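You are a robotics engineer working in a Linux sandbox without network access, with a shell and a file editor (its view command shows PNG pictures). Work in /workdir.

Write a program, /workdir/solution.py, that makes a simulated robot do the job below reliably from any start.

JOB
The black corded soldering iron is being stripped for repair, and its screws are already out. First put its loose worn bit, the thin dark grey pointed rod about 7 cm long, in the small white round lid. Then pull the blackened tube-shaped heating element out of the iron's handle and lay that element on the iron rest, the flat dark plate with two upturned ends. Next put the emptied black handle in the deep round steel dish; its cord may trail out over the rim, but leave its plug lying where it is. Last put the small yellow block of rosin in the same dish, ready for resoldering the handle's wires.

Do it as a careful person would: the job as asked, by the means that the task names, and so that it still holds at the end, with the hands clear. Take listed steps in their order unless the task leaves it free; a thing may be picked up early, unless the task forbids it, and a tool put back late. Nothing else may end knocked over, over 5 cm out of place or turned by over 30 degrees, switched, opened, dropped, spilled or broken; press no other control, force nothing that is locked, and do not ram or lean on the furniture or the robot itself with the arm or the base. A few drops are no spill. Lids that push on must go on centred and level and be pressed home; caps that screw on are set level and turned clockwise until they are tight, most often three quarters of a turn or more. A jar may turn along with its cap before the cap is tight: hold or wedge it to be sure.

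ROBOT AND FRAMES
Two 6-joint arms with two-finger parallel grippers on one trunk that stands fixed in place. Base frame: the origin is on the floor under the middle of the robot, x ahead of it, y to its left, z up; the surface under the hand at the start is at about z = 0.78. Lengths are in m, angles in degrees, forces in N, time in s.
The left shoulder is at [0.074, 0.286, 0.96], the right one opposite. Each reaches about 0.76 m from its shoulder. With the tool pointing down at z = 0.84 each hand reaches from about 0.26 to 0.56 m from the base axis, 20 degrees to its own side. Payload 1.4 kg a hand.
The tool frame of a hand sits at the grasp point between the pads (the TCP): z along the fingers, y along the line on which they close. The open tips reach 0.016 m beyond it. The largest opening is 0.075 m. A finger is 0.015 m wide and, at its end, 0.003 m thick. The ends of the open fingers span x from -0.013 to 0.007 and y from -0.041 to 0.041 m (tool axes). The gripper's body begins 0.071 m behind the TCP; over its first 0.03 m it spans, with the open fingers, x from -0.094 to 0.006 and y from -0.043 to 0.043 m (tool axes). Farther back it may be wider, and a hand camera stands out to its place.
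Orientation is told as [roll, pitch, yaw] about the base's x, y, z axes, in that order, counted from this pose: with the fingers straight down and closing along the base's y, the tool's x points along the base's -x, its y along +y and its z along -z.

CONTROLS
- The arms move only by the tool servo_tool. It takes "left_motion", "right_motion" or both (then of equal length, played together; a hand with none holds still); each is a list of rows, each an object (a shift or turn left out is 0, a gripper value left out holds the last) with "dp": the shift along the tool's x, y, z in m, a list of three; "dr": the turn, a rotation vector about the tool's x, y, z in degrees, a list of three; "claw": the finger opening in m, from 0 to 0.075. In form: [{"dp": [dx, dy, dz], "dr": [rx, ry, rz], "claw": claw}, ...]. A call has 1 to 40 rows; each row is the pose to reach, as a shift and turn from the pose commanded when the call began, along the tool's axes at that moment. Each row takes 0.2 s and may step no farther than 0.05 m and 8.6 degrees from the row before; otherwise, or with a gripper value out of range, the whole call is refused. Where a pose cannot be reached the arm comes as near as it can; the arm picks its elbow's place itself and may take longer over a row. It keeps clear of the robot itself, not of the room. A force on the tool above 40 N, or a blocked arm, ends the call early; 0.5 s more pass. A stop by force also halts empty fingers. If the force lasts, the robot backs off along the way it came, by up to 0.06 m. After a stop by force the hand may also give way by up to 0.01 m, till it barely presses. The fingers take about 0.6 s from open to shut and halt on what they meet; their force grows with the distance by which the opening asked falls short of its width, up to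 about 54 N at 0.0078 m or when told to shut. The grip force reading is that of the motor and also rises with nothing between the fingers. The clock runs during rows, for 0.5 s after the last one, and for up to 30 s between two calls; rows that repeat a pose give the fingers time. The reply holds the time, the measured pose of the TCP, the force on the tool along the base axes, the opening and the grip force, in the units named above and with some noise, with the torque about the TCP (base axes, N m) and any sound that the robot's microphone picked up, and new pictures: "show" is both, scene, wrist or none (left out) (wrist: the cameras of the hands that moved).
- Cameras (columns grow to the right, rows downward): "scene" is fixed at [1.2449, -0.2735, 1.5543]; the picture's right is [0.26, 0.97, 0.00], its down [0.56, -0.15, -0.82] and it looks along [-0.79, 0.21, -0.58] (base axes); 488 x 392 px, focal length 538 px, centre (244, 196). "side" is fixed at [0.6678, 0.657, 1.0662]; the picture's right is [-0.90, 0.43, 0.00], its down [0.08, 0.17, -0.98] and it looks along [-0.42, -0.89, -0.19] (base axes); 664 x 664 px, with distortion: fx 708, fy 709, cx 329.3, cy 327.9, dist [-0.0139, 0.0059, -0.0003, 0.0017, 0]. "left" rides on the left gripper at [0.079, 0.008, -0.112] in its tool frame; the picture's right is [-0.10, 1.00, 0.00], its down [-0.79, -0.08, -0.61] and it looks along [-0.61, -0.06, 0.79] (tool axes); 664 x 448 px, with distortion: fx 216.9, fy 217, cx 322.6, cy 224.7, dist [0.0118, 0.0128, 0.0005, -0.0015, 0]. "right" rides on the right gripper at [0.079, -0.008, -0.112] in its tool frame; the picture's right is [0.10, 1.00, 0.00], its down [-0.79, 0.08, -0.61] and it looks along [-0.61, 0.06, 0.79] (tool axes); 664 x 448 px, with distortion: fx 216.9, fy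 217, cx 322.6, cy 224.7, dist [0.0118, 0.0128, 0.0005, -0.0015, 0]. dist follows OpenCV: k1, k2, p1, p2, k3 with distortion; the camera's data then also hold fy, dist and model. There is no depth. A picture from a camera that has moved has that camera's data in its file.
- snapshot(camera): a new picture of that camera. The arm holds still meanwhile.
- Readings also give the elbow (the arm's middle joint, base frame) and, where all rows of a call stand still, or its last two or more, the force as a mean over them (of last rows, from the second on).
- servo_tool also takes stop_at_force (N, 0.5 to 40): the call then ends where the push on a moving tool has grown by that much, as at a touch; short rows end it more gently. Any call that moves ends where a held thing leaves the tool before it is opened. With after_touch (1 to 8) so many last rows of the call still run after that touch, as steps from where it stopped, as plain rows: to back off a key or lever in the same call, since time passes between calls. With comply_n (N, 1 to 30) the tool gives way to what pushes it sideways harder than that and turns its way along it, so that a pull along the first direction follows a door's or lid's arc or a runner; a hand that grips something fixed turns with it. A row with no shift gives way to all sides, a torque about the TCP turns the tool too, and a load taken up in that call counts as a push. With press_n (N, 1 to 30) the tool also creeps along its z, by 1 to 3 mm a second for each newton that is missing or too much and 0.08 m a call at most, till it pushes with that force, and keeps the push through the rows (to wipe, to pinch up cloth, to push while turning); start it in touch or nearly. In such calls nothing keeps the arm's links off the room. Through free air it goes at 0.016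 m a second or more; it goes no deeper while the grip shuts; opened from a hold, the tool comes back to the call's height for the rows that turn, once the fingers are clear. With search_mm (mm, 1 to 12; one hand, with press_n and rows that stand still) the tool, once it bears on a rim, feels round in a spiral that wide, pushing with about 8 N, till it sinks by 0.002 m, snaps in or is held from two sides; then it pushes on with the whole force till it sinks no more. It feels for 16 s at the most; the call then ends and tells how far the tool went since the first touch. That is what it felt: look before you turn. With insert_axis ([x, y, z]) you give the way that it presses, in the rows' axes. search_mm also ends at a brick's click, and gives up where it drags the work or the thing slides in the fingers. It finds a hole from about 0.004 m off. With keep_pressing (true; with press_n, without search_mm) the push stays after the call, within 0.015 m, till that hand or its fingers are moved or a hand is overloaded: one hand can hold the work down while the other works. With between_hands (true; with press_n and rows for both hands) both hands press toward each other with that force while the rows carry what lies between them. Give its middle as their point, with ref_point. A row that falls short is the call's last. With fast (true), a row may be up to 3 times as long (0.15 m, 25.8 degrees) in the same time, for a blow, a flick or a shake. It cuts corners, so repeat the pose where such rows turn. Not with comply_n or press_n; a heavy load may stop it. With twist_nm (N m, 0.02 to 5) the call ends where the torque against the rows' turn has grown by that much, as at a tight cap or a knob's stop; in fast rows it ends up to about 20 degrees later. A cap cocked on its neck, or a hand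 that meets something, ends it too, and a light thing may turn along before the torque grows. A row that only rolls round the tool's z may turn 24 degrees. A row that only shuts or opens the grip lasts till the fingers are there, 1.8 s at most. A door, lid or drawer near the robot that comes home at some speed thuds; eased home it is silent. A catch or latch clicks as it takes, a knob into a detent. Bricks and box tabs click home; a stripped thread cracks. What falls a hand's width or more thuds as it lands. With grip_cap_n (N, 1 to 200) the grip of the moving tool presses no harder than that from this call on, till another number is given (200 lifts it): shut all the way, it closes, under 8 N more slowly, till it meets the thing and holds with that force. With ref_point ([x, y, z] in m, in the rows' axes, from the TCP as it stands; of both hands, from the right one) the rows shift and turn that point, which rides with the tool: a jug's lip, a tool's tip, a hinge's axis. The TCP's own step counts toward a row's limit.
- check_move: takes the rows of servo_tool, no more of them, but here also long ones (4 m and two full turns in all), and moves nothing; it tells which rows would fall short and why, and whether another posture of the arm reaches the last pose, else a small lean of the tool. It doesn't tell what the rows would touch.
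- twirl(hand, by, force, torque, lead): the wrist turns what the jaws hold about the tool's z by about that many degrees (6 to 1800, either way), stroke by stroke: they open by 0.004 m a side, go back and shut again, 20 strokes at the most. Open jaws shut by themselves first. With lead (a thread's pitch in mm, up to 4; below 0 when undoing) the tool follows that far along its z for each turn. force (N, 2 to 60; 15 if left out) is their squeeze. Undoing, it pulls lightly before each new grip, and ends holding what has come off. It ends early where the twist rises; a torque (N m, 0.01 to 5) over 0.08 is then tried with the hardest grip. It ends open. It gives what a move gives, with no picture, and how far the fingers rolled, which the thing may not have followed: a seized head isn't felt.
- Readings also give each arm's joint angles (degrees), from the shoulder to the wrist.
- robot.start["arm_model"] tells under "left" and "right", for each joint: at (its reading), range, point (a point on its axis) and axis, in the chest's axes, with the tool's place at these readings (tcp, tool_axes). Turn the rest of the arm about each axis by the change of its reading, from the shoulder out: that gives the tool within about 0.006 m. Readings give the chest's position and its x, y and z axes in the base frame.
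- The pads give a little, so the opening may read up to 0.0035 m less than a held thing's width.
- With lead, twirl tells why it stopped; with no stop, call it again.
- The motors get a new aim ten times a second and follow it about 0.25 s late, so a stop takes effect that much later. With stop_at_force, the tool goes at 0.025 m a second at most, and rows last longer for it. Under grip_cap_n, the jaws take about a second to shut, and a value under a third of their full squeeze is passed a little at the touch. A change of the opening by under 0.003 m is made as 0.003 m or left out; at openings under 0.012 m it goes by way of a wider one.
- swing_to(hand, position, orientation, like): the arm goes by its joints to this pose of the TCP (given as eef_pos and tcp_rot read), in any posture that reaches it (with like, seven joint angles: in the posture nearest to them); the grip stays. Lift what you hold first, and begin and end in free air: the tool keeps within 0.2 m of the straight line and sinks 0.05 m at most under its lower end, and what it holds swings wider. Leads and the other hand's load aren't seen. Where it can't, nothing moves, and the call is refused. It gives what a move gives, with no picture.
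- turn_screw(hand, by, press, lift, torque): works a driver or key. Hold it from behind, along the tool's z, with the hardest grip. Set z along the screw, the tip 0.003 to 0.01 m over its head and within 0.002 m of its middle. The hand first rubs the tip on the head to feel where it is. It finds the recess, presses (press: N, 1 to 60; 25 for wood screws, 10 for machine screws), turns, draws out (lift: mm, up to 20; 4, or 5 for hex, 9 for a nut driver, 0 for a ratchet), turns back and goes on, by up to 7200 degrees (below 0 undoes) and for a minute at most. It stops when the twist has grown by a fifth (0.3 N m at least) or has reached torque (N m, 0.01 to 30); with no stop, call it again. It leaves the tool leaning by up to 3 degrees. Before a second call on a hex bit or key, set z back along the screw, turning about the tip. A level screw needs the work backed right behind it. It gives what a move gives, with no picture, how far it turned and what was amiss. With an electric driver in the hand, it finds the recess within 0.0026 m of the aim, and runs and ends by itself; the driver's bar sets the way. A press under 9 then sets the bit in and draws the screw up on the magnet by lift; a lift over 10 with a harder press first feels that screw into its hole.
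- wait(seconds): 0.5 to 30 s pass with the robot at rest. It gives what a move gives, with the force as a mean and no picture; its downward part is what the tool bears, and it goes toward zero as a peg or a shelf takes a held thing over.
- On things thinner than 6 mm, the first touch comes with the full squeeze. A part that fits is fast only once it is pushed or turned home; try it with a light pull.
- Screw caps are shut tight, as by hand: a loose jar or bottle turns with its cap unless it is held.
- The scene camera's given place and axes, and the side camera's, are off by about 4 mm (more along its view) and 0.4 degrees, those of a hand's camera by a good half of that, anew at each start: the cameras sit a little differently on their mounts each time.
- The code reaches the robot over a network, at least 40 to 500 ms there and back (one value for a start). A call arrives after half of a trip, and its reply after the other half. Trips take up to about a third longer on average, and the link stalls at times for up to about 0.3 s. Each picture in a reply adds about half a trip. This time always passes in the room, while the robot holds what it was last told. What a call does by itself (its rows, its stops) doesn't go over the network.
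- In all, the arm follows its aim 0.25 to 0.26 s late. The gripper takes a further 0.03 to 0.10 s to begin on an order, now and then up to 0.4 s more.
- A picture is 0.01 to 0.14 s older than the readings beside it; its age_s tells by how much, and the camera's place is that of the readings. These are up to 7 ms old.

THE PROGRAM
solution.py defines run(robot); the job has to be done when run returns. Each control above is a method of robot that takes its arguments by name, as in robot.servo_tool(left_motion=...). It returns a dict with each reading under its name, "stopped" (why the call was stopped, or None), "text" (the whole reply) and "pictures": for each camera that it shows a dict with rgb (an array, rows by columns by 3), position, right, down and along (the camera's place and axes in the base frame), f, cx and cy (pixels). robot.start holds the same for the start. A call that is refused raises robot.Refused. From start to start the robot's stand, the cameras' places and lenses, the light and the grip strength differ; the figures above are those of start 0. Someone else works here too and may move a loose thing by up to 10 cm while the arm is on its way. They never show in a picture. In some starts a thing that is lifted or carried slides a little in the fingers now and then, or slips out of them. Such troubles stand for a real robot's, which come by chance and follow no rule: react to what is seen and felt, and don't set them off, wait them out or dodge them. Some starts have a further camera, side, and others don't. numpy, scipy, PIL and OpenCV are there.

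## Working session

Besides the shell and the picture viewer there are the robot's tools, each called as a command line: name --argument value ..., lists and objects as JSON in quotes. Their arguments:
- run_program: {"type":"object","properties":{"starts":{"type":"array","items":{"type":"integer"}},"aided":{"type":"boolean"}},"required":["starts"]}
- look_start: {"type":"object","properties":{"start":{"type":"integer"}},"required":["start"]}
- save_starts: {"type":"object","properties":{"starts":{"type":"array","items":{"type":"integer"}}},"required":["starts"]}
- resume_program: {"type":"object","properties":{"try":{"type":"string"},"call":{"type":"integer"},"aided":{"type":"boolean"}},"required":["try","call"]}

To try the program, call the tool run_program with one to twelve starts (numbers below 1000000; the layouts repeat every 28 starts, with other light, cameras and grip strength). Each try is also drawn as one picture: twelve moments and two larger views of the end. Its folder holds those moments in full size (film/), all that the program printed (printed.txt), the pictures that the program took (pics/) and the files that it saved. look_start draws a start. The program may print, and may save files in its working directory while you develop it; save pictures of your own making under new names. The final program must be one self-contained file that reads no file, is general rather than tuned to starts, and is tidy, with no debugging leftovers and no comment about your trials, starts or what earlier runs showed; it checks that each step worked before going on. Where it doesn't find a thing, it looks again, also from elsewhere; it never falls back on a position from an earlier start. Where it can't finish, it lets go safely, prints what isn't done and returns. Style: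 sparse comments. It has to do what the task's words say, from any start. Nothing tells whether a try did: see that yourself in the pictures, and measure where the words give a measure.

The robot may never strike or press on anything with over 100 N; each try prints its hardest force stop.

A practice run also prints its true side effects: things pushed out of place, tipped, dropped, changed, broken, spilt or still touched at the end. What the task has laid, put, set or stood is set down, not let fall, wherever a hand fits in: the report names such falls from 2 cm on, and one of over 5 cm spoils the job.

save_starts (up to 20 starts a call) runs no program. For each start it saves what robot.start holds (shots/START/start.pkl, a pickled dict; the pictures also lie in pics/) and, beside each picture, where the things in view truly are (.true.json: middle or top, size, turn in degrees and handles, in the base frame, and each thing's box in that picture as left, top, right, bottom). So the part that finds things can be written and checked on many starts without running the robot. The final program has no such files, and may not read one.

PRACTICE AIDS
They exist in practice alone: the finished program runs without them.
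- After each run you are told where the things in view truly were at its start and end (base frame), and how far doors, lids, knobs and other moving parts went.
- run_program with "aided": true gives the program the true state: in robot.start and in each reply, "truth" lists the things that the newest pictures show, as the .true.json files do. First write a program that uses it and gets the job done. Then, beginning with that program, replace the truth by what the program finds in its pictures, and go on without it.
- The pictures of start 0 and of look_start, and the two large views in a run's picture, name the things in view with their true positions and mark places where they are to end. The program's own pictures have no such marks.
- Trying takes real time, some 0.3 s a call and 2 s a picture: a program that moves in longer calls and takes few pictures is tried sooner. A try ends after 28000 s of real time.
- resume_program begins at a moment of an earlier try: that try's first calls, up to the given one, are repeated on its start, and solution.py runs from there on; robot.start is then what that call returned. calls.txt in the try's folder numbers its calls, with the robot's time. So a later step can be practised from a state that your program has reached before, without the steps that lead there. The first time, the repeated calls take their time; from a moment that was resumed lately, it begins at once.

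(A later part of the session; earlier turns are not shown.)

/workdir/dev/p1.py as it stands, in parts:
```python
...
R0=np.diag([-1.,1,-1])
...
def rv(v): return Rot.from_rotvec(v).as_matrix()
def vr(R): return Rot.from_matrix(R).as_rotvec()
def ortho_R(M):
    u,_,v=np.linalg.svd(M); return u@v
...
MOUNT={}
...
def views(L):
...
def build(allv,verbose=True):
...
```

View /workdir/dev/m1.png

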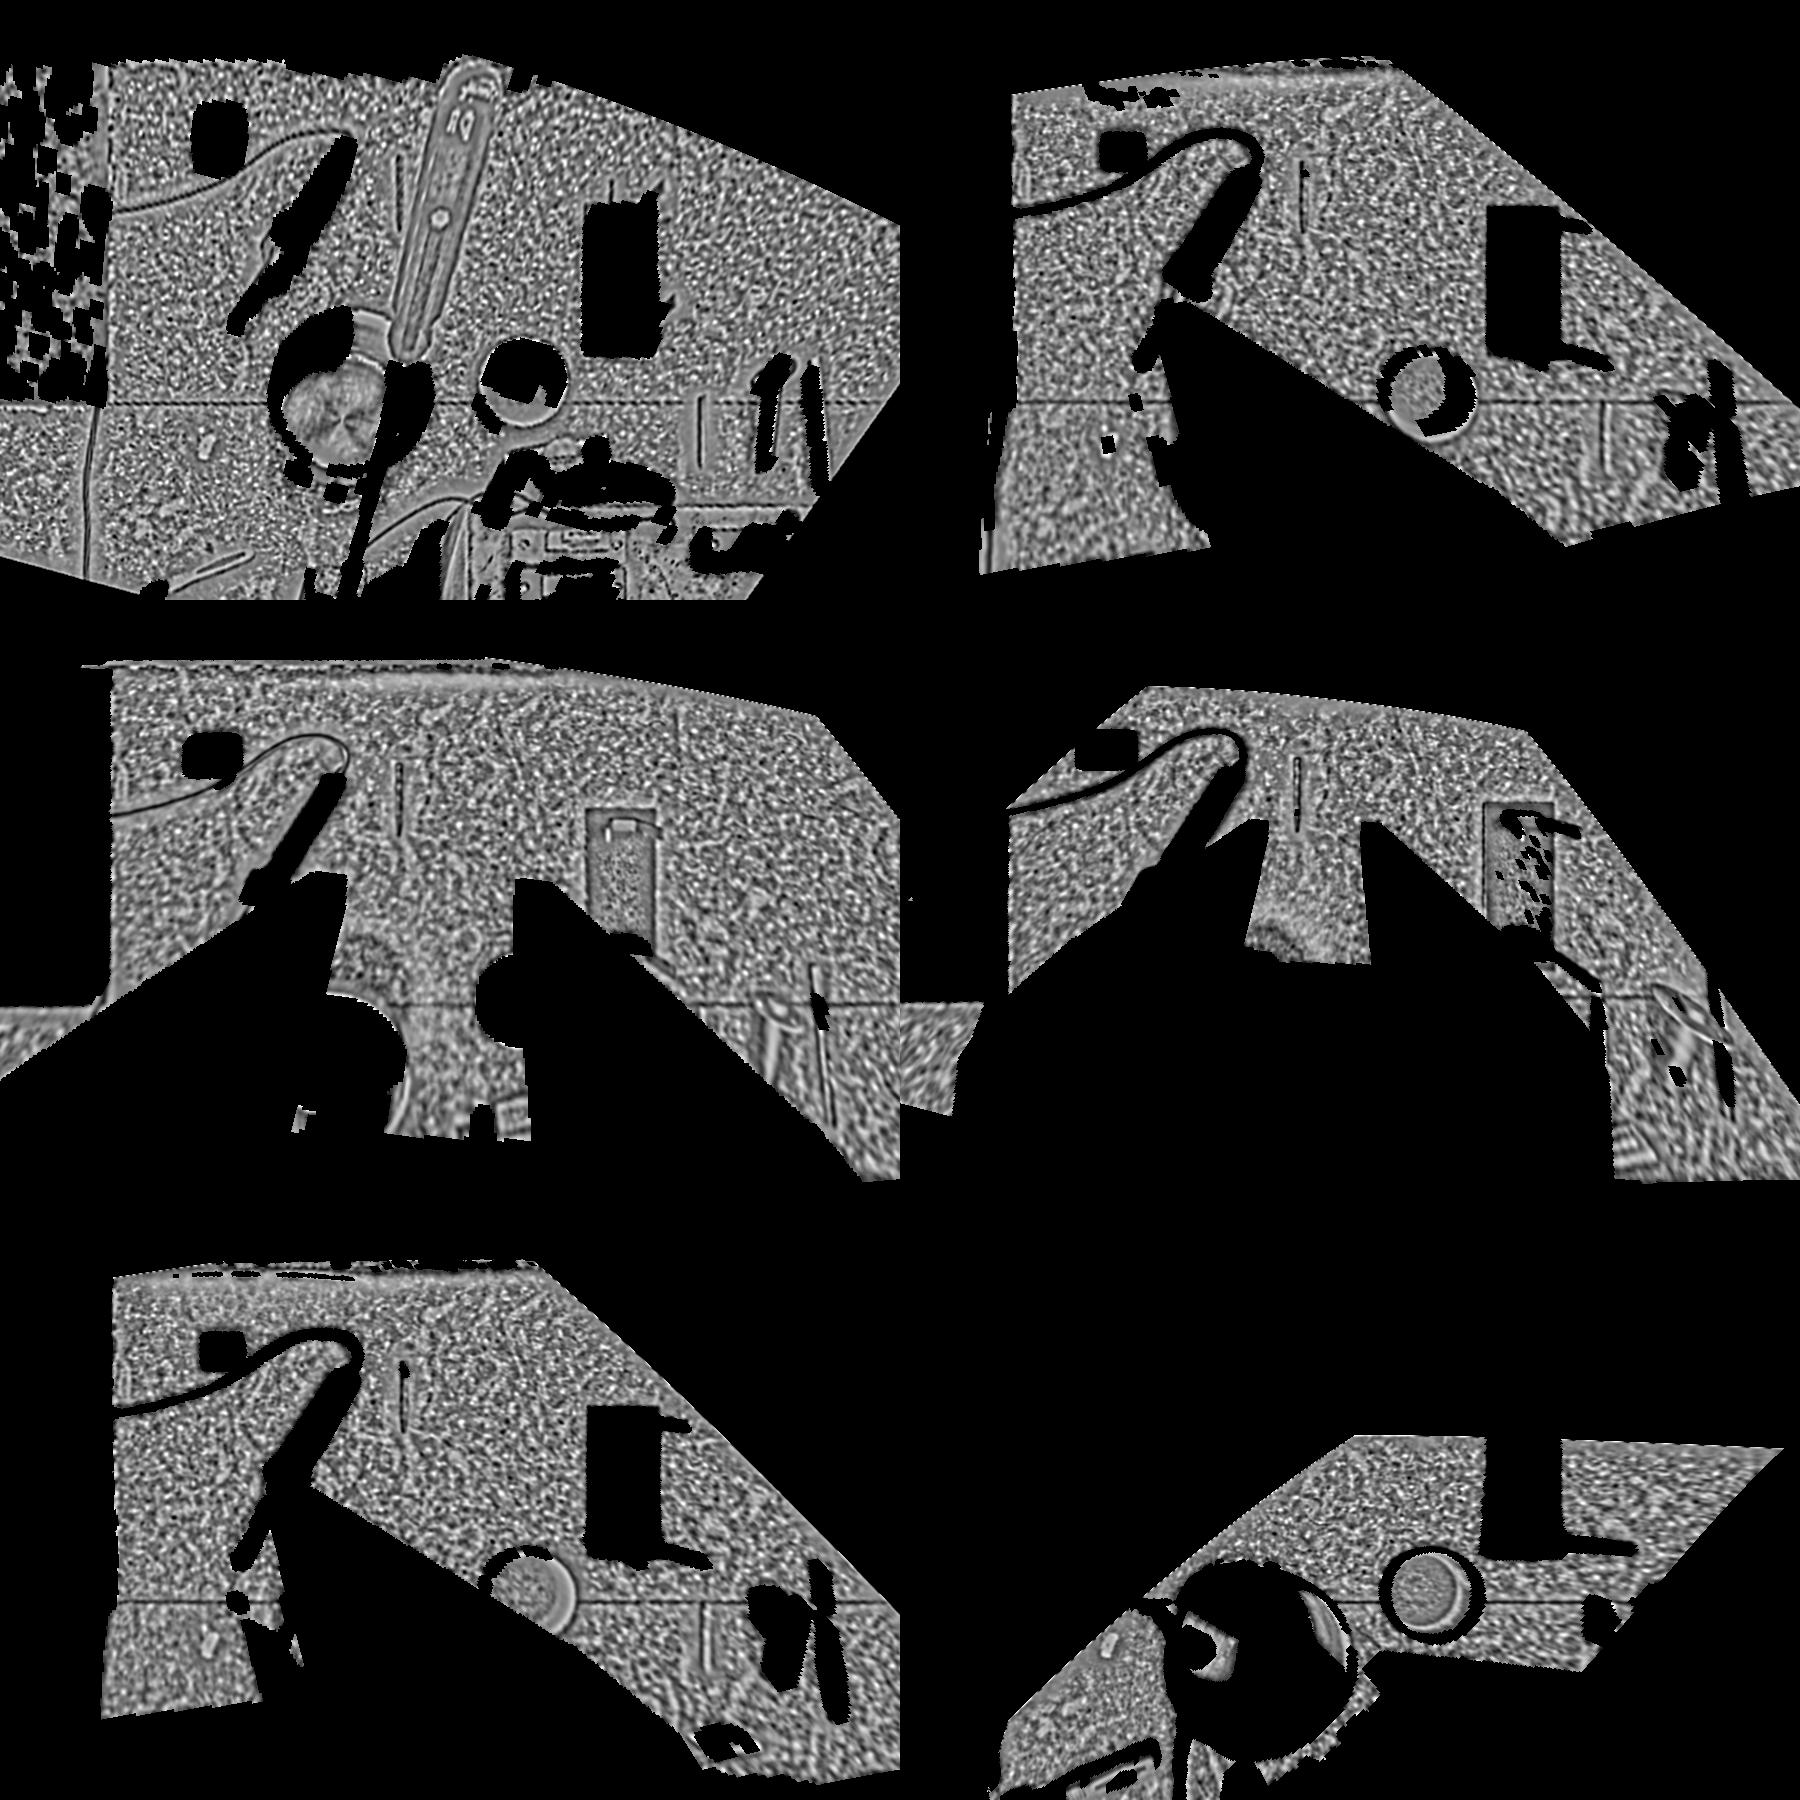

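```bash
cd /workdir; cat > dev/p2.py <<'E'
import sys; sys.path.insert(0,'dev')
from p1 import *
np.set_printoptions(suppress=True,linewidth=200,legacy='1.25')
L=pickle.load(open('runs/003_start0/log.pkl','rb'))
S=L[0][2]
class Kin:
    def __init__(s,m,r):
        k=[0,1,3,4,5,6]; s.k=k
        C=np.array(r['chest axes']).T; c=np.array(r['chest position'])
        s.at=np.radians(m['at'])[k]; s.p=np.array(m['point'])[k]@C.T+c; a=np.array(m['axis'])[k]@C.T; s.a=a/np.linalg.norm(a,axis=1)[:,None]
        s.T=np.eye(4); s.T[:3,:3]=ortho_R(C@np.array(m['tool_axes']).T); s.T[:3,3]=C@m['tcp']+c
    def fk(s,q):
        R=np.eye(3); t=np.zeros(3); A=[];P=[]
        for i in range(6):
            A.append(R@s.a[i]); P.append(R@s.p[i]+t)
            E=rv(s.a[i]*(q[i]-s.at[i])); t=t+R@(s.p[i]-E@s.p[i]); R=R@E
        T=np.eye(4); T[:3,:3]=R@s.T[:3,:3]; T[:3,3]=R@s.T[:3,3]+t
        A=np.array(A); P=np.array(P)
        return T,np.r_[np.cross(A,T[:3,3]-P).T,A.T]
K={h:Kin(S['arm_model'][h],S) for h in MOUNT}
for k,a,r in L[::4]:
    if k=='go':
        h=a[0]; T,J=K[h].fk(np.radians(r[h+'_joint angles'])[K[h].k]); Rt=Rot.from_euler('xyz',r[h+'_tcp_rot'],degrees=True).as_matrix()@R0
        print(h,((T[:3,3]-r[h+'_eef_pos'])*1000).round(1),np.degrees(vr(T[:3,:3]@Rt.T)).round(2))
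V,links=build(views(L),False)
for i,v in enumerate(V):
    if v.q is None: continue
    Mi=np.linalg.inv(MOUNT[v.name]); a,b=v.T@Mi,v.T0@Mi
    T,J=K[v.name].fk(v.q[K[v.name].k]); e=np.r_[a[:3,3]-b[:3,3],vr(a[:3,:3]@b[:3,:3].T)]
    print(i,v.name,np.degrees(np.linalg.solve(J,e)).round(2),np.degrees(v.q).round(0))
pickle.dump([(v.name,v.T,v.T0,v.q) for v in V],open('dev/poses3.pkl','wb'))
E
python3 dev/p2.py
```

```text
left [ 0.1 -0.3  0.1] [-0.04 -0.09 -0.02]
left [-0.3 -0.1 -0.3] [-0.03  0.05  0.05]
left [-0.1 -0.1 -0.2] [-0.01 -0.   -0.02]
left [-0.1 -0.2  0.1] [-0.1   0.02 -0.02]
left [-0.2 -0.3 -0. ] [-0.03  0.06 -0.02]
left [-0.1 -0.2 -0. ] [ 0.05  0.03 -0.02]
left [-0.2 -0.4 -0.1] [-0.03  0.06 -0.03]
right [-0.4 -0.2 -0.2] [-0.08  0.06  0.05]
right [-0.4 -0.3  0.1] [ 0.    0.07 -0.01]
right [ 0.1 -0.   0.3] [ 0.07 -0.09  0.02]
right [-0.1  0.   0.3] [-0.   -0.04 -0.12]
right [ 0.   0.5 -0.1] [0.04 0.02 0.06]
right [-0.2 -0.2 -0.2] [ 0.03  0.11 -0.11]
right [-0.6 -0.2 -0.2] [-0.01  0.05 -0.01]
1 right [ 1.44  1.2  -1.79  2.14  2.48 -1.8 ] [12.  9.  0. 88. 84. 90. 13.]
2 left [ 0.11  0.02 -0.09  0.07  0.82 -1.5 ] [45. 20.  0. 73. 86. 90. 45.]
4 left [-0.01 -0.17 -0.17  0.12  0.61 -1.7 ] [26. 17.  0. 92. 71. 90. 26.]
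5 left [ 0.05 -0.08 -0.14  0.12  0.53 -1.73] [26. 17.  0. 92. 71. 90. 26.]
6 left [ 0.12 -0.2  -0.12  0.01  0.56 -1.65] [25. 17.  0. 92. 71. 90. 26.]
7 left [ 0.04 -0.07 -0.31 -0.3   0.51 -1.64] [20. 24.  0. 79. 88. 86. 19.]
8 left [-0.31 -0.18 -0.1   0.16  0.54 -1.85] [32. 24.  0. 94. 62. 90. 32.]
9 left [-0.34 -0.05  0.05  0.03  0.72 -1.87] [45. 32.  0. 90. 57. 90. 45.]
10 left [-0.28 -0.02  0.08  0.06  0.82 -1.81] [45. 32.  0. 91. 57. 90. 44.]
11 left [ 0.26 -0.35  0.4  -0.43  0.48 -1.61] [ 39.  25.   0.  92.  63.  90. -21.]
12 left [-0.14 -0.54  0.4   0.07  0.29 -1.95] [25. 30.  0. 93. 38. 92.  5.]
13 left [ 0.   -0.63  0.07  0.27  0.2  -1.89] [ 16.   3.   0. 127.  30.  96.  16.]
14 left [-0.25 -0.2  -0.3  -0.02 -0.17 -1.94] [-10.   4.   0.  96.  80.  90. -10.]
15 right [ 1.3   1.44 -2.22  2.15  2.6  -1.86] [15. 14.  0. 83. 87. 88. 15.]
16 right [ 0.96  1.3  -1.83  2.5   3.06 -2.19] [ 32.  17.   0. 104.  59.  90.  64.]
17 right [ 1.07  1.37 -1.18  2.09  3.15 -2.4 ] [ 44.  12.   0. 117.  45. 114.  75.]
18 right [ 0.78  1.04 -0.75  1.9   2.92 -3.09] [ 39.  -1.   0. 120.  36.  89.  -1.]
19 right [ 0.37  1.63 -1.59  2.4   2.8  -3.45] [ 34.   4.   0. 113.  48.  69. -53.]
20 right [ 1.06  1.39 -2.31  3.1   2.7  -2.79] [29. 40.  0. 66. 50. 89. -1.]
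21 right [ 1.1   1.31 -1.54  2.03  2.99 -2.39] [ 27.   4.   0. 127.  50.  90.  27.]
22 right [ 0.96  1.18 -1.48  1.97  2.91 -2.4 ] [ 27.   4.   0. 127.  50.  90.  27.]
23 right [ 1.05  1.22 -1.52  2.02  2.9  -2.39] [ 27.   4.   0. 127.  50.  90.  27.]
24 right [ 1.03  1.23 -1.53  2.03  2.9  -2.4 ] [ 27.   4.   0. 127.  50.  90.  27.]
```

```bash
cd /workdir; df -h . | tail -1; mkdir -p dev/src; cat > dev/src/a_base.py <<'E'
"""Strip a soldering iron: bit to the lid, element to the rest, handle and rosin to the dish.

The hand cameras are located from the grain of the bench, which also gives the true pose of each
hand. Things are found by fitting their outlines, and are looked at again before and after each move.
"""
import itertools

import cv2
import numpy as np
from scipy.spatial.transform import Rotation

BENCH = 0.78
UP = np.array([0.0, 0.0, 1.0])
DOWN_TOOL = np.diag([-1.0, 1.0, -1.0])
SIDES = {"left": 1, "right": -1}
FULL_OPEN = 0.075
TIP = np.array([0.001, 0.0, 0.016])


class Setback(Exception):
    """A step did not work out and may be tried again."""


# ---------------------------------------------------------------- geometry

def turn(vector):
    return Rotation.from_rotvec(vector).as_matrix()


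def turn_of(matrix):
    return Rotation.from_matrix(matrix).as_rotvec()


def about(axis, degrees):
    return turn(np.eye(3)["xyz".index(axis)] * np.radians(degrees))


def frame(position=(0, 0, 0), rotation=np.eye(3)):
    pose = np.eye(4)
    pose[:3, :3], pose[:3, 3] = rotation, position
    return pose


def frame_of_axes(position, axes):
    u, _, v = np.linalg.svd(np.array(axes, float).T)
    return frame(position, u @ v)


def inverse(pose):
    return frame(-pose[:3, :3].T @ pose[:3, 3], pose[:3, :3].T)


def moved(pose, points):
    return np.asarray(points) @ pose[:3, :3].T + pose[:3, 3]


def shifted(pose, by):
    return frame(pose[:3, 3] + by, pose[:3, :3])


def nudged(pose, twist):
    return frame(pose[:3, 3] + twist[:3], turn(twist[3:]) @ pose[:3, :3])


def twist_between(a, b):
    return np.r_[b[:3, 3] - a[:3, 3], turn_of(b[:3, :3] @ a[:3, :3].T)]


def apart(a, b):
    """Distance in metres and angle in degrees between two poses."""
    twist = twist_between(a, b)
    return np.linalg.norm(twist[:3]), np.degrees(np.linalg.norm(twist[3:]))


def heading(pose):
    return np.degrees(np.arctan2(pose[1, 0], pose[0, 0]))


def skew(v):
    return np.cross(np.eye(3), np.asarray(v)[..., None, :])


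def tool_pose(position, yaw=0.0, lean=0.0):
    """Fingers down, leaning forward by `lean` towards the heading `yaw`."""
    return frame(position, about("z", yaw) @ about("y", -lean) @ DOWN_TOOL)


def box(xs, ys, zs):
    return np.array(list(itertools.product(xs, ys, zs)), float)


def hand_parts(opening):
    """Convex pieces of a gripper in its tool frame, fingers first."""
    blade = [(0.007, 0.016, 0.003), (-0.005, 0.016, 0.003), (-0.05, -0.035, 0.012),
             (0.009, -0.058, 0.028), (-0.05, -0.058, 0.028)]
    heel = [(-0.05, -0.035, 0.012), (-0.092, -0.05, 0.02), (-0.092, -0.07, 0.028),
            (0.009, -0.07, 0.028), (0.009, -0.056, 0.028)]
    parts = [np.array([[x, side * (opening / 2 + y), z] for x, z, thick in corners for y in (0, thick)])
             for corners in (blade, heel) for side in (1, -1)]
    return parts + [box((-0.094, 0.009), (-0.047, 0.047), (-0.06, -0.088)),
                    box((-0.09, -0.012), (-0.03, 0.03), (-0.08, -0.2))]


CAMERA_PARTS = [box((-0.015, 0.08), (-0.01, 0.01), (-0.117, -0.127)),
                box((0.072, 0.103), (-0.02, 0.02), (-0.107, -0.139))]


class Chain:
    """Kinematics of one arm, for many poses at a time."""

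    JOINTS = [0, 1, 3, 4, 5, 6]

    def __init__(self, model, reading):
        chest = frame_of_axes(reading["chest position"], reading["chest axes"])
        pick = lambda key: np.array(model[key], float)[self.JOINTS]
        self.at, self.range = np.radians(pick("at")), np.radians(pick("range"))
        self.points = moved(chest, pick("point"))
        self.axes = pick("axis") @ chest[:3, :3].T
        self.axes /= np.linalg.norm(self.axes, axis=1)[:, None]
        self.tool = chest @ frame_of_axes(model["tcp"], model["tool_axes"])

    def forward(self, q):
        """Tool poses, Jacobians and the points and axes of the joints."""
        q = np.atleast_2d(q)
        pose = np.tile(np.eye(4), (len(q), 1, 1))
        points, axes = [], []
        for i, (point, axis) in enumerate(zip(self.points, self.axes)):
            points.append(pose[:, :3, :3] @ point + pose[:, :3, 3])
            axes.append(pose[:, :3, :3] @ axis)
            step = np.tile(np.eye(4), (len(q), 1, 1))
            step[:, :3, :3] = turn(np.outer(q[:, i] - self.at[i], axis))
            step[:, :3, 3] = point - step[:, :3, :3] @ point
            pose = pose @ step
        pose = pose @ self.tool
        points, axes = np.stack(points, 1), np.stack(axes, 1)
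        jacobian = np.concatenate([np.cross(axes, pose[:, None, :3, 3] - points), axes], 2)
        return pose, jacobian.transpose(0, 2, 1), points, axes

    def guess(self, poses):
        reach = poses[:, :2, 3] - self.points[0, :2]
        bearing = np.arctan2(reach[:, 1], reach[:, 0])
        yaw = np.arctan2(-poses[:, 0, 1], poses[:, 1, 1])
        q = np.tile(np.radians([0, 20, 95, 50, 90, 0]), (len(poses), 1))
        q[:, 0] = bearing * np.sign(self.axes[0, 2])
        q[:, 5] = ((bearing - yaw + np.pi) % (2 * np.pi) - np.pi) * np.sign(self.axes[0, 2])
        return q

    def solve(self, poses, seed=None):
        """Joint angles for the poses, regardless of their limits, and whether each pose is met."""
        poses = np.reshape(poses, (-1, 4, 4))
        q = self.guess(poses) if seed is None else np.array(np.broadcast_to(seed, (len(poses), 6)))
        for _ in range(20):
            now, jacobian, _, _ = self.forward(q)
            error = np.c_[poses[:, :3, 3] - now[:, :3, 3],
                          turn_of(poses[:, :3, :3] @ now[:, :3, :3].transpose(0, 2, 1))]
            met = np.abs(error).max(1) < 1e-4
            if met.all():
                break
            back = jacobian.transpose(0, 2, 1)
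            step = np.linalg.solve(back @ jacobian + 1e-5 * np.eye(6), back @ error[..., None])[..., 0]
            q += step / np.maximum(1, np.abs(step).max(1, keepdims=True) / 0.4)
        return q, met

    def margin(self, q):
        """Degrees left to the nearest joint limit; a nearly straight elbow counts as one."""
        low = self.range[:, 0].copy()
        low[2] = np.radians(22)
        return np.degrees(np.minimum(q - low, self.range[:, 1] - q).min(-1))
E
cat > dev/src/b_view.py <<'E'


# ---------------------------------------------------------------- pictures and the bench's grain

MAP_ORIGIN = np.array([0.10, -0.52])
MAP_SIZE = (752, 1184)
MAP_STEP = 0.001
CELL = 8


def map_points(index, height=0.0):
    xy = MAP_ORIGIN + np.asarray(index) * MAP_STEP
    return np.concatenate([xy, np.full(xy.shape[:-1] + (1,), BENCH + height)], -1)


def blur(image, sigma):
    return cv2.GaussianBlur(image, (0, 0), sigma)


def disc(radius):
    return cv2.getStructuringElement(cv2.MORPH_ELLIPSE, (2 * radius + 1,) * 2)


def sample(image, pixels, border=0.0):
    """Bilinear look-up at an array of (column, row) positions."""
    flat = np.clip(pixels, -9, 9000).astype(np.float32).reshape(-1, 2)
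    count = len(flat)
    grid = np.resize(flat, (count // 1024 + 1, 1024, 2))
    values = cv2.remap(image, grid, None, cv2.INTER_LINEAR, borderValue=border)
    return values.reshape((-1,) + image.shape[2:])[:count].reshape(pixels.shape[:-1] + image.shape[2:])


class View:
    """One picture, with the pose of its camera as told and as found."""

    def __init__(self, camera, picture):
        self.camera = camera
        self.rgb = np.ascontiguousarray(picture["rgb"])
        self.focal = np.array([picture["f"], picture.get("fy", picture["f"])])
        self.centre = np.array([picture["cx"], picture["cy"]]) - 0.5
        self.dist = np.array(picture.get("dist", np.zeros(5)), float)
        self.told = frame_of_axes(picture["position"], [picture[k] for k in ("right", "down", "along")])
        self.pose = self.told.copy()
        self.clear = np.ones(self.rgb.shape[:2], np.uint8)
        self.located = False
        self.features = {}

    def pixels(self, local):
        x, y = np.moveaxis(local[..., :2] / np.maximum(local[..., 2:], 1e-3), -1, 0)
        k1, k2, p1, p2, k3 = self.dist
        r2 = np.minimum(x * x + y * y, 6)
        gain = 1 + r2 * (k1 + r2 * (k2 + r2 * k3))
        bent = np.stack([x * gain + 2 * p1 * x * y + p2 * (r2 + 2 * x * x),
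                         y * gain + 2 * p2 * x * y + p1 * (r2 + 2 * y * y)], -1)
        return np.clip(bent * self.focal + self.centre, -5000, 5000)

    def local(self, points):
        return (points - self.pose[:3, 3]) @ self.pose[:3, :3]

    def project(self, points):
        return self.pixels(self.local(points))

    def cover(self, parts, margin=0):
        """Mask of the pixels that convex parts (points in the base frame) cover."""
        mask = np.zeros(self.clear.shape, np.uint8)
        for part in parts:
            local = self.local(part)
            if local[:, 2].min() < 0.02:
                pairs = np.array(list(itertools.combinations(local, 2)))
                local = np.concatenate([pairs[:, 0] + t * (pairs[:, 1] - pairs[:, 0]) for t in np.linspace(0, 1, 9)])
                local = local[local[:, 2] > 0.02]
            if len(local) > 2:
                cv2.fillConvexPoly(mask, cv2.convexHull(np.round(self.pixels(local)).astype(np.int32)), 1)
        return cv2.dilate(mask, disc(margin)) if margin else mask

    def plan_view(self, height=0.0, shrink=1):
        """Pixel positions of the map's points at a height over the bench, and the pixels a millimetre there."""
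        rows, columns = (np.arange(n // CELL) * CELL + (CELL - 1) / 2 for n in MAP_SIZE)
        local = self.local(map_points(np.stack(np.meshgrid(rows, columns, indexing="ij"), -1), height))
        pixels = self.pixels(local).astype(np.float32)
        slope = np.stack([np.gradient(pixels, axis=0), np.gradient(pixels, axis=1)], -1) / CELL
        size, area = (slope ** 2).sum((2, 3)), np.abs(np.linalg.det(slope))
        detail = np.sqrt(np.maximum(size - np.sqrt(np.maximum(size ** 2 - 4 * area ** 2, 0)), 0) / 2)
        detail[local[..., 2] < 0.01] = 0
        return cv2.resize(pixels, (MAP_SIZE[1] // shrink, MAP_SIZE[0] // shrink)), detail

    def rectify(self):
        """Lay the grain of the bench out flat, as the present pose sees it."""
        pixels, self.detail = self.plan_view()
        r, g, b = np.moveaxis(blur(self.rgb.astype(np.float32), 1.5) + 8, -1, 0)
        light = (r + g + b) / 3
        bench = (light > 50) & (light < 255) & ((2 * r > 1.08 * (g + b)) | (light > 150)) & (g - b < 0.25 * light)
        bench = cv2.erode(bench.astype(np.uint8) & self.clear, disc(2))
        seen = cv2.remap(bench, pixels, None, cv2.INTER_NEAREST) * (cv2.resize(self.detail, MAP_SIZE[::-1]) > 0.22)
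        seen = seen.astype(np.float32)
        grey = cv2.remap(np.log(self.rgb[..., :2].astype(np.float32).mean(2) + 20), pixels, None, cv2.INTER_CUBIC)
        mean = lambda image, sigma: blur(image * seen, sigma) / (blur(seen, sigma) + 1e-6)
        grain = (mean(grey, 1) - mean(grey, 4)) * seen
        self.grain = (np.clip(grain / (np.sqrt(mean(grain ** 2, 6)) + 0.004), -2.5, 2.5) * 50 + 128.5).astype(np.uint8)
        self.seen = cv2.resize(seen, self.detail.shape[::-1], interpolation=cv2.INTER_AREA)
        self.rectified_at = self.pose.copy()

    def on_bench(self, rays):
        """Where rays meet the bench, and how that changes with the camera's pose."""
        way = rays @ self.pose[:3, :3].T
        reach = way * ((BENCH - self.pose[2, 3]) / way[:, 2:])
        flatten = np.concatenate([np.tile(np.eye(2), (len(way), 1, 1)), -(way[:, :2] / way[:, 2:])[..., None]], 2)
        return self.pose[:2, 3] + reach[:, :2], np.concatenate([flatten, -flatten @ skew(reach)], 2)


class Link:
    """Spots of the bench's grain that two views share."""

    HALF = 16

    def __init__(self, a, b, reach):
        self.a, self.b = a, b
        shared = cv2.blur(a.seen, (4, 4)) * cv2.blur(b.seen, (4, 4)) > 0.55
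        stride = int(np.clip(np.sqrt(shared.sum() / 130), 1, 4))
        spots = np.argwhere(shared[::stride, ::stride]) * stride * CELL
        pairs = np.array([p for p in (self.match(i, j, reach) for i, j in spots) if p]).reshape(-1, 4)
        self.count = 0
        if len(pairs) < 16:
            return
        _, agree = cv2.findHomography(pairs[:, :2].copy(), pairs[:, 2:].copy(), cv2.RANSAC, 1.2 + reach / 35)
        if agree is None or agree.sum() < max(16, 0.3 * len(pairs)):
            return
        pairs = pairs[agree[:, 0] > 0]
        self.count = len(pairs)
        self.rays_a = moved(inverse(a.rectified_at), map_points(pairs[:, :2]))
        self.rays_b = moved(inverse(b.rectified_at), map_points(pairs[:, 2:]))
        cells = tuple((pairs[:, :2] // CELL).astype(int).T)
        coarse = [0.2 / np.maximum(v.detail[cells], 0.2) for v in (a, b)]
        self.sigma = MAP_STEP * np.sqrt(0.06 + coarse[0] ** 2 + coarse[1] ** 2) / self.heights()

    def heights(self):
        return self.a.pose[2, 3] + self.b.pose[2, 3] - 2 * BENCH

    def match(self, i, j, reach):
        half = self.HALF
        if not (half <= i < MAP_SIZE[0] - half and half <= j < MAP_SIZE[1] - half):
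            return None
        top, left = max(i - half - reach, 0), max(j - half - reach, 0)
        c = cv2.matchTemplate(self.b.grain[top:i + half + reach + 1, left:j + half + reach + 1],
                              self.a.grain[i - half:i + half + 1, j - half:j + half + 1], cv2.TM_CCOEFF_NORMED)
        _, best, _, (v, u) = cv2.minMaxLoc(c)
        if best < 0.4 or not (0 < u < c.shape[0] - 1 and 0 < v < c.shape[1] - 1):
            return None
        c = c[u - 1:u + 2, v - 1:v + 2]
        cross = (c[0, 0] + c[2, 2] - c[0, 2] - c[2, 0]) / 4
        bend = np.array([[c[0, 1] + c[2, 1] - 2 * best, cross], [cross, c[1, 0] + c[1, 2] - 2 * best]])
        if np.linalg.eigvalsh(bend)[1] > -0.012:
            return None
        du, dv = -np.linalg.solve(bend, [(c[2, 1] - c[0, 1]) / 2, (c[1, 2] - c[1, 0]) / 2])
        return i, j, top + half + u + du, left + half + v + dv

    def equations(self, robust):
        """Weighted misfits and their Jacobian by both poses; they do not change with the map's scale."""
        (at_a, by_a), (at_b, by_b) = self.a.on_bench(self.rays_a), self.b.on_bench(self.rays_b)
        misfit, jacobian = at_a - at_b, np.concatenate([by_a, -by_b], 2)
        jacobian[:, :, [2, 8]] -= misfit[..., None] / self.heights()
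        weight = 1 / (self.sigma * self.heights())
        if robust:
            weight = weight / np.sqrt(1 + (misfit ** 2).sum(1) * weight ** 2 / 4)
        return (misfit * weight[:, None]).ravel(), (jacobian * weight[:, None, None]).reshape(-1, 12)


def adjust(views, links, prior):
    """Move the views so that their links agree; `prior` gives further misfits and their Jacobian."""
    slot = {view: 6 * i for i, view in enumerate(views)}
    size = 6 * len(views)
    for step in range(6):
        misfit, jacobian = prior(views)
        normal, pull = np.zeros((size + 6, size + 6)), np.zeros(size + 6)
        normal[:size, :size], pull[:size] = jacobian.T @ jacobian, jacobian.T @ misfit
        for link in links:
            misfit, jacobian = link.equations(robust=step > 1)
            index = np.concatenate([slot.get(v, size) + np.arange(6) for v in (link.a, link.b)])
            normal[np.ix_(index, index)] += jacobian.T @ jacobian
            pull[index] += jacobian.T @ misfit
        for view, twist in zip(views, -np.linalg.solve(normal[:size, :size], pull[:size]).reshape(-1, 6)):
            view.pose = nudged(view.pose, twist)


def best_partners(view, others, count):
    shared = lambda o: (o.seen * view.seen * np.minimum(np.minimum(o.detail, view.detail), 0.8) ** 2).sum()
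    return sorted((o for o in others if o is not view), key=shared, reverse=True)[:count]


def link_up(view, partners, reach):
    return [link for link in (Link(view, other, reach) for other in partners) if link.count]
E
python3 - <<'E'
import numpy as np
v=np.array([1,2,3.]); print(np.cross(np.eye(3),v[None,:])@np.array([0,1,0.]),np.cross(v,[0,1,0]))
E
```

```text
/dev/vda        252G  1.7G   80G   2% /
[-3.  0.  1.] [-3.  0.  1.]
```

```bash
cd /workdir; cat > dev/src/c_shapes.py <<'E'


# ---------------------------------------------------------------- outlines

def turned_parts(*profiles, axis=0, corners=20):
    """Convex solids of revolution from (place on the axis, radius) pairs in millimetres."""
    angle = np.arange(corners) * 2 * np.pi / corners
    rings = lambda profile: np.concatenate(
        [np.c_[np.full(corners, at), radius * np.cos(angle), radius * np.sin(angle)] for at, radius in profile])
    return [np.roll(rings(profile), axis, 1) / 1000 for profile in profiles]


class Shape:
    """Convex parts in a thing's own frame, and how the colour changes on stepping out of it."""

    def __init__(self, name, parts, cue, height=0.0, slope=0.0, symmetry=360, unseen=(), any_edge=0.0):
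        self.name, self.parts, self.unseen = name, parts, list(unseen)
        self.cue, self.any_edge = np.array(cue, np.float32), any_edge
        self.height, self.slope, self.symmetry = height, slope, symmetry

    def lying(self, xy, yaw, floor=BENCH):
        return frame([xy[0], xy[1], floor + self.height], about("z", yaw) @ about("y", -self.slope))

    def solids(self, pose):
        return [moved(pose, part) for part in self.parts + self.unseen]

    def contrast(self, step):
        value = step @ self.cue + self.any_edge * np.abs(step.mean(-1))
        return value / (np.abs(value) + 0.15)


def outline(project, solids, drawn, spacing):
    """Points on the joint silhouette of convex solids, with their outward normals in the picture."""
    hulls = []
    for solid in solids:
        pixels = project(solid)
        order = cv2.convexHull(pixels.astype(np.float32), returnPoints=False)[:, 0]
        edges = np.roll(pixels[order], -1, 0) - pixels[order]
        lengths = np.linalg.norm(edges, axis=1) + 1e-9
        hulls.append((solid[order], pixels[order], np.c_[edges[:, 1], -edges[:, 0]] / lengths[:, None], lengths))
    points, normals = [], []
    for k, (corners, _, outward, lengths) in enumerate(hulls[:drawn]):
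        ends = np.cumsum(lengths)
        along = np.arange(spacing / 2, ends[-1], spacing)
        i = np.searchsorted(ends, along)
        share = 1 - (ends[i] - along) / lengths[i]
        on_edge = corners[i] + share[:, None] * (np.roll(corners, -1, 0)[i] - corners[i])
        probe = project(on_edge) + outward[i]
        keep = np.ones(len(probe), bool)
        for j, (_, pixels, facing, _) in enumerate(hulls):
            if j != k:
                keep &= (probe @ facing.T - (pixels * facing).sum(1)).max(1) > 0
        points.append(on_edge[keep])
        normals.append(outward[i][keep])
    return np.concatenate(points), np.concatenate(normals)


def log_colour(view):
    if "log" not in view.features:
        view.features["log"] = np.log(blur(view.rgb.astype(np.float32), 0.6) + 15)
    return view.features["log"]


class Edges:
    """A shape's outline in some views, with the contrast found across it."""

    STEP = 0.5
    SPAN = 2

    def __init__(self, shape, pose, views, freedom, masks):
        gains, tables = [np.zeros((0, len(freedom)))], []
        solids = shape.solids(pose)
        found = []
        for view in views:
            if min(view.local(solid)[:, 2].min() for solid in solids) < 0.015:
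                continue
            size = np.ptp(view.project(np.concatenate(solids)), axis=0).max()
            points, normals = outline(view.project, solids, len(shape.parts), np.clip(size / 45, 1.5, 5))
            pixels = view.project(points)
            keep = sample(masks.get(view, view.clear).astype(np.float32), pixels) > 0.99
            keep &= ((pixels > 4) & (pixels < np.array(view.clear.shape[::-1]) - 5)).all(1)
            if keep.any():
                points, normals, pixels = points[keep], normals[keep], pixels[keep]
                stepped = [points + 0.01 * (t[:3] + np.cross(t[3:], points - pose[:3, 3])) for t in freedom]
                gains.append(np.stack([((view.project(p) - pixels) * normals).sum(1) * 100 for p in stepped], 1))
                found.append((view, pixels, normals))
        self.gain = np.concatenate(gains)
        self.reach = int(np.clip(1.5 * np.abs(self.gain).max(initial=0), 3, 50) / self.STEP)
        offsets = np.arange(-self.reach - self.SPAN, self.reach + self.SPAN + 1) * self.STEP
        for view, pixels, normals in found:
            colours = sample(log_colour(view), pixels[:, None] + offsets[:, None] * normals[:, None], np.nan)
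            tables.append(np.nan_to_num(shape.contrast(colours[:, 2 * self.SPAN:] - colours[:, :-2 * self.SPAN])))
        self.table = np.concatenate(tables) if tables else np.zeros((0, 2 * self.reach + 1))

    def values(self, amounts, table):
        index = np.clip(amounts @ self.gain.T / self.STEP + self.reach, 0, 2 * self.reach - 1e-3)
        low, rows = index.astype(int), np.arange(len(table))
        return table[rows, low] + (index - low) * (table[rows, low + 1] - table[rows, low])

    def best(self):
        """The amounts of each freedom, from -1 to 1, that lay the outline on the most contrast."""
        rng = np.random.default_rng(0)
        best, spread = np.zeros(self.gain.shape[1]), 1.0
        for count in (700, 200, 120, 80, 80):
            tries = np.clip(best + spread * np.r_[[0 * best], rng.uniform(-1, 1, (count, len(best)))], -1, 1)
            worth = self.values(tries, self.table).sum(1) - 0.2 * (tries ** 2).sum(1)
            best, spread = tries[worth.argmax()], spread * 0.42
        return best

    def support(self):
        """Mean contrast of the outline, and that of its weakest side."""
        if len(self.table) < 12:
            return 0.0, 0.0
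        values = self.table[:, self.reach - 1:self.reach + 2].max(1)
        lean = self.gain[:, :2] / (np.linalg.norm(self.gain[:, :2], axis=1, keepdims=True) + 1e-9)
        sides = [np.maximum(sign * lean[:, k], 0) ** 4 for k in range(lean.shape[1]) for sign in (1, -1)]
        return values.mean(), min((values @ w / w.sum() for w in sides if w.sum() > 1.5), default=0.0)


def on_level(shift, degrees):
    """Freedom to slide and turn on a level support."""
    def freedom(pose):
        along = about("z", heading(pose))
        return [np.r_[along[:, k] * shift, 0, 0, 0] for k in (0, 1)] + [np.r_[0, 0, 0, UP * np.radians(degrees)]] * (degrees > 0)
    return freedom


def in_space(shift, degrees):
    """Freedom to shift any way and to swing the long axis."""
    def freedom(pose):
        return ([np.r_[pose[:3, k] * shift, 0, 0, 0] for k in range(3)]
                + [np.r_[0, 0, 0, pose[:3, k] * np.radians(degrees)] for k in (1, 2)] * (degrees > 0))
    return freedom


def fit(shape, pose, views, freedom, masks=None, scales=(1, 0.4, 0.15)):
    """Lay a shape's outline on the pictures; gives the pose and a score from 0 to 1."""
    for scale in scales:
        twists = np.array(freedom(pose)) * scale
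        edges = Edges(shape, pose, views, twists, masks or {})
        if len(edges.table) < 12:
            return pose, 0.0
        pose = nudged(pose, edges.best() @ twists)
    mean, weakest = Edges(shape, pose, views, np.array(freedom(pose)) * 0.01, masks or {}).support()
    return pose, (mean + weakest) / 2


def candidates(shape, views, count, near=None, radius=0.16):
    """Likely poses of a shape on the bench, from the edges that the views show from above."""
    shrink = 2
    field, weight = 0, 0.15
    for view in views:
        pixels, detail = view.plan_view(shape.height, shrink)
        image = blur(cv2.remap(log_colour(view) @ shape.cue, pixels, None, cv2.INTER_LINEAR), 0.7)
        slope = cv2.Sobel(image, -1, 1, 0, scale=0.25) * 1j + cv2.Sobel(image, -1, 0, 1, scale=0.25)
        good = cv2.erode(cv2.remap(view.clear, pixels, None, cv2.INTER_NEAREST), disc(2))
        good = good * np.clip(cv2.resize(detail, good.shape[::-1]) - 0.15, 0, 0.6)
        field, weight = field + good * slope / (np.abs(slope) + 0.15), weight + good
    field = field / weight
    width = np.ptp(np.concatenate(shape.parts)[:, 1]) / (MAP_STEP * shrink)
    field = [blur(part.astype(np.float32), np.clip(width / 14, 0.3, 1.3)) for part in (field.real, field.imag)]
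    rows, columns = field[0].shape
    pad = 70
    field = [np.pad(part, pad) for part in field]
    from_above = lambda points: points[:, :2] / (MAP_STEP * shrink)
    points, normals = outline(from_above, shape.parts, len(shape.parts), 1.0)
    stride = max(1, len(points) // 60)
    points, normals = from_above(points[::stride]), normals[::stride]
    best, best_yaw = np.full((rows, columns), -1, np.float32), np.zeros((rows, columns))
    for yaw in np.arange(0, shape.symmetry, 6):
        spin = about("z", yaw)[:2, :2]
        total = np.zeros((rows, columns), np.float32)
        for (i, j), normal in zip(np.round(points @ spin.T).astype(int) + pad, normals @ spin.T):
            for part, share in zip(field, normal):
                cv2.scaleAdd(part[i:i + rows, j:j + columns], share, total, total)
        best_yaw[total > best] = yaw
        best = np.maximum(best, total)
    peaks = np.argwhere(best == cv2.dilate(best, disc(6)))
    places = map_points(peaks * shrink + (shrink - 1) / 2)[:, :2]
    wanted = (np.abs(places - WORK_MIDDLE) < WORK_HALF).all(1)
    if near is not None:
        wanted &= np.linalg.norm(places - near[:2], axis=1) < radius
    order = [k for k in np.argsort(-best[tuple(peaks.T)]) if wanted[k]][:count]
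    return [shape.lying(places[k], best_yaw[tuple(peaks[k])]) for k in order]


WORK_MIDDLE, WORK_HALF = np.array([0.44, 0.05]), np.array([0.28, 0.45])

DARK, YELLOW, WHITE, STEEL = (2.0, -1.0, 0.0), (1.0, -2.0, 1.0), (1.0, -1.0, -1.0), (2.0, -1.0, -1.0)

BIT_PARTS = turned_parts([(-36, 3.5), (24, 3.5), (36, 0.8)], corners=12)
HANDLE_PARTS = turned_parts([(-62.5, 10.5), (-59, 11.5), (-20, 12.2), (32, 12.2)], [(32, 12.2), (43, 14.5)],
                            [(43, 14.5), (50, 17.5)], [(50, 21), (62.5, 21)])
ELEMENT_PARTS = turned_parts([(-38.5, 18), (-37, 18)], [(-37, 6.6), (46.5, 6.6)])
ELEMENT_STUB = turned_parts([(-46.5, 7), (-38.5, 7)])
ELEMENT_SEAT = frame([0.1013, 0, 0])
CORD_STUB = turned_parts([(-80, 3), (-62.5, 4.5)], corners=8)

BIT = Shape("bit", BIT_PARTS, DARK, 0.0035)
IRON = Shape("iron", HANDLE_PARTS + [moved(ELEMENT_SEAT, ELEMENT_PARTS[1])], DARK, 0.016, 4, unseen=CORD_STUB)
HANDLE = Shape("handle", HANDLE_PARTS, DARK, 0.016, 4, unseen=CORD_STUB)
ELEMENT = Shape("element", ELEMENT_PARTS[1:], DARK, 0.012, -8, unseen=ELEMENT_PARTS[:1] + ELEMENT_STUB)
ROSIN = Shape("rosin", [box((-0.0175, 0.0175), (-0.02, 0.02), (-0.008, 0.008))], YELLOW, 0.008, symmetry=180)
LID = Shape("lid", turned_parts([(-10, 40), (0, 43)], axis=2, corners=40), WHITE, 0.01, symmetry=1)
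DISH = Shape("dish", turned_parts([(0, 74)], axis=2, corners=48), STEEL, 0.042, symmetry=1, any_edge=0.5)
REST = Shape("rest", [box((-0.075, 0.075), (-0.035, 0.035), (-0.002, 0))], DARK, 0.002, symmetry=180,
             unseen=[np.r_[box((x - 0.005, x + 0.005), (s * 0.013, s * 0.016), (0,)),
                           box((x - 0.005, x + 0.005), (s * 0.029, s * 0.032), (0.034,))]
                     for x in (-0.058, 0.058) for s in (1, -1)])
E
cat > dev/lib.py <<'E'
import glob,pickle,json,time,sys
for f in sorted(glob.glob('/workdir/dev/src/*.py')): exec(compile(open(f).read(),f,'exec'))
np.set_printoptions(suppress=True,linewidth=220,legacy='1.25',precision=4)
def start(s): return pickle.load(open(f'/workdir/shots/{s}/start.pkl','rb'))
def truth(s):
    T={}
    for f in glob.glob(f'/workdir/shots/{s%4}/pics/*.true.json'):
        for t in json.load(open(f))['things']: T[t['name']]=t
    return T
def draw(view,items,K=3,size=(480,360),centre=None,gamma=0.7):
    c=view.project((items[0][1][:3,3] if centre is None else centre)[None])[0]
    A=np.array([[K,0,size[0]/2-K*c[0]],[0,K,size[1]/2-K*c[1]]])
    im=cv2.warpAffine((255*(view.rgb[:,:,::-1]/255)**gamma).astype('u1'),A,size,flags=cv2.INTER_CUBIC)
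    for shape,pose in items:
        P,N=outline(view.project,shape.solids(pose),len(shape.parts),6/K)
        for u in view.project(P)@A[:,:2].T+A[:,2]:
            cv2.circle(im,(int(round(u[0])),int(round(u[1]))),1,(0,255,0),-1)
    return im
def sheet(ims,cols,out='/workdir/dev/m1.png'):
    h=max(i.shape[0] for i in ims); w=max(i.shape[1] for i in ims)
    M=np.zeros((h*((len(ims)+cols-1)//cols),w*cols,3),np.uint8)
    for k,i in enumerate(ims): M[k//cols*h:k//cols*h+i.shape[0],k%cols*w:k%cols*w+i.shape[1]]=i
    cv2.imwrite(out,M)
def label(im,t):
    cv2.putText(im,str(t),(4,16),0,0.5,(0,0,0),3); cv2.putText(im,str(t),(4,16),0,0.5,(0,255,255),1); return im
E
cat > dev/f1.py <<'E'
exec(open('/workdir/dev/lib.py').read())
def fingers(p):
    xn,xf,t0,zu,xfu,tu,xnu,gap=p
    parts=[np.array([[x,s*(0.0375+g+y),z] for x,z,t,g in[(xn,0.016,t0,0),(xf,0.016,t0,0),(xnu,zu,tu,0),(xfu,zu,tu*0.5,gap)] for y in(0,t)]) for s in(1,-1)]
    rest=[box((-0.06,0.012),(s*0.03,s*0.07),(zu+0.002,-0.06)) for s in (1,-1)]
    return Shape('f',parts,(0.6,0.4,0),unseen=rest)
p=[0.006,-0.004,0.003,-0.016,-0.031,0.009,0.007,0]
F=fingers(p)
ims=[]
for s in range(6):
    d=start(s)
    for h in SIDES:
        v=View(h,d['pictures'][h]); tool=frame(d[h+'_eef_pos'],Rotation.from_euler('xyz',d[h+'_tcp_rot'],degrees=True).as_matrix()@DOWN_TOOL)
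        pose,sc=fit(F,tool,[v],in_space(0.006,0))
        print(s,h,(inverse(tool)@pose)[:3,3]*1000,sc)
        ims.append(draw(v,[(F,pose)],K=3.6,size=(640,300),centre=moved(tool,[0,0,-0.005])))
sheet(ims,3)
E
python3 dev/f1.py
```

```text
0 left [0. 0. 0.] 0.7163169635266027
0 right [ 2.5326 -2.5625 -6.678 ] 0.41800068716011085
1 left [ 0.896   2.8162 -4.104 ] 0.6140246875201972
1 right [-0.2206 -1.0292  0.1876] 0.7201487870360365
2 left [-2.5998  1.9637 -1.1445] 0.759063830199687
2 right [ 3.3726 -0.8261 -5.941 ] 0.6326948840837305
3 left [-3.2701  1.509  -1.6842] 0.6953050593750391
3 right [ 1.2541 -1.0898 -5.0251] 0.7776219591318694
4 left [-2.5994  0.837  -3.6195] 0.6977561494332236
4 right [-1.9532  0.8172  1.0394] 0.6051648391521921
5 left [-2.4054 -2.3051  0.3989] 0.7909186843827707
5 right [ 1.2261  0.4297 -1.9046] 0.753363728930491
```

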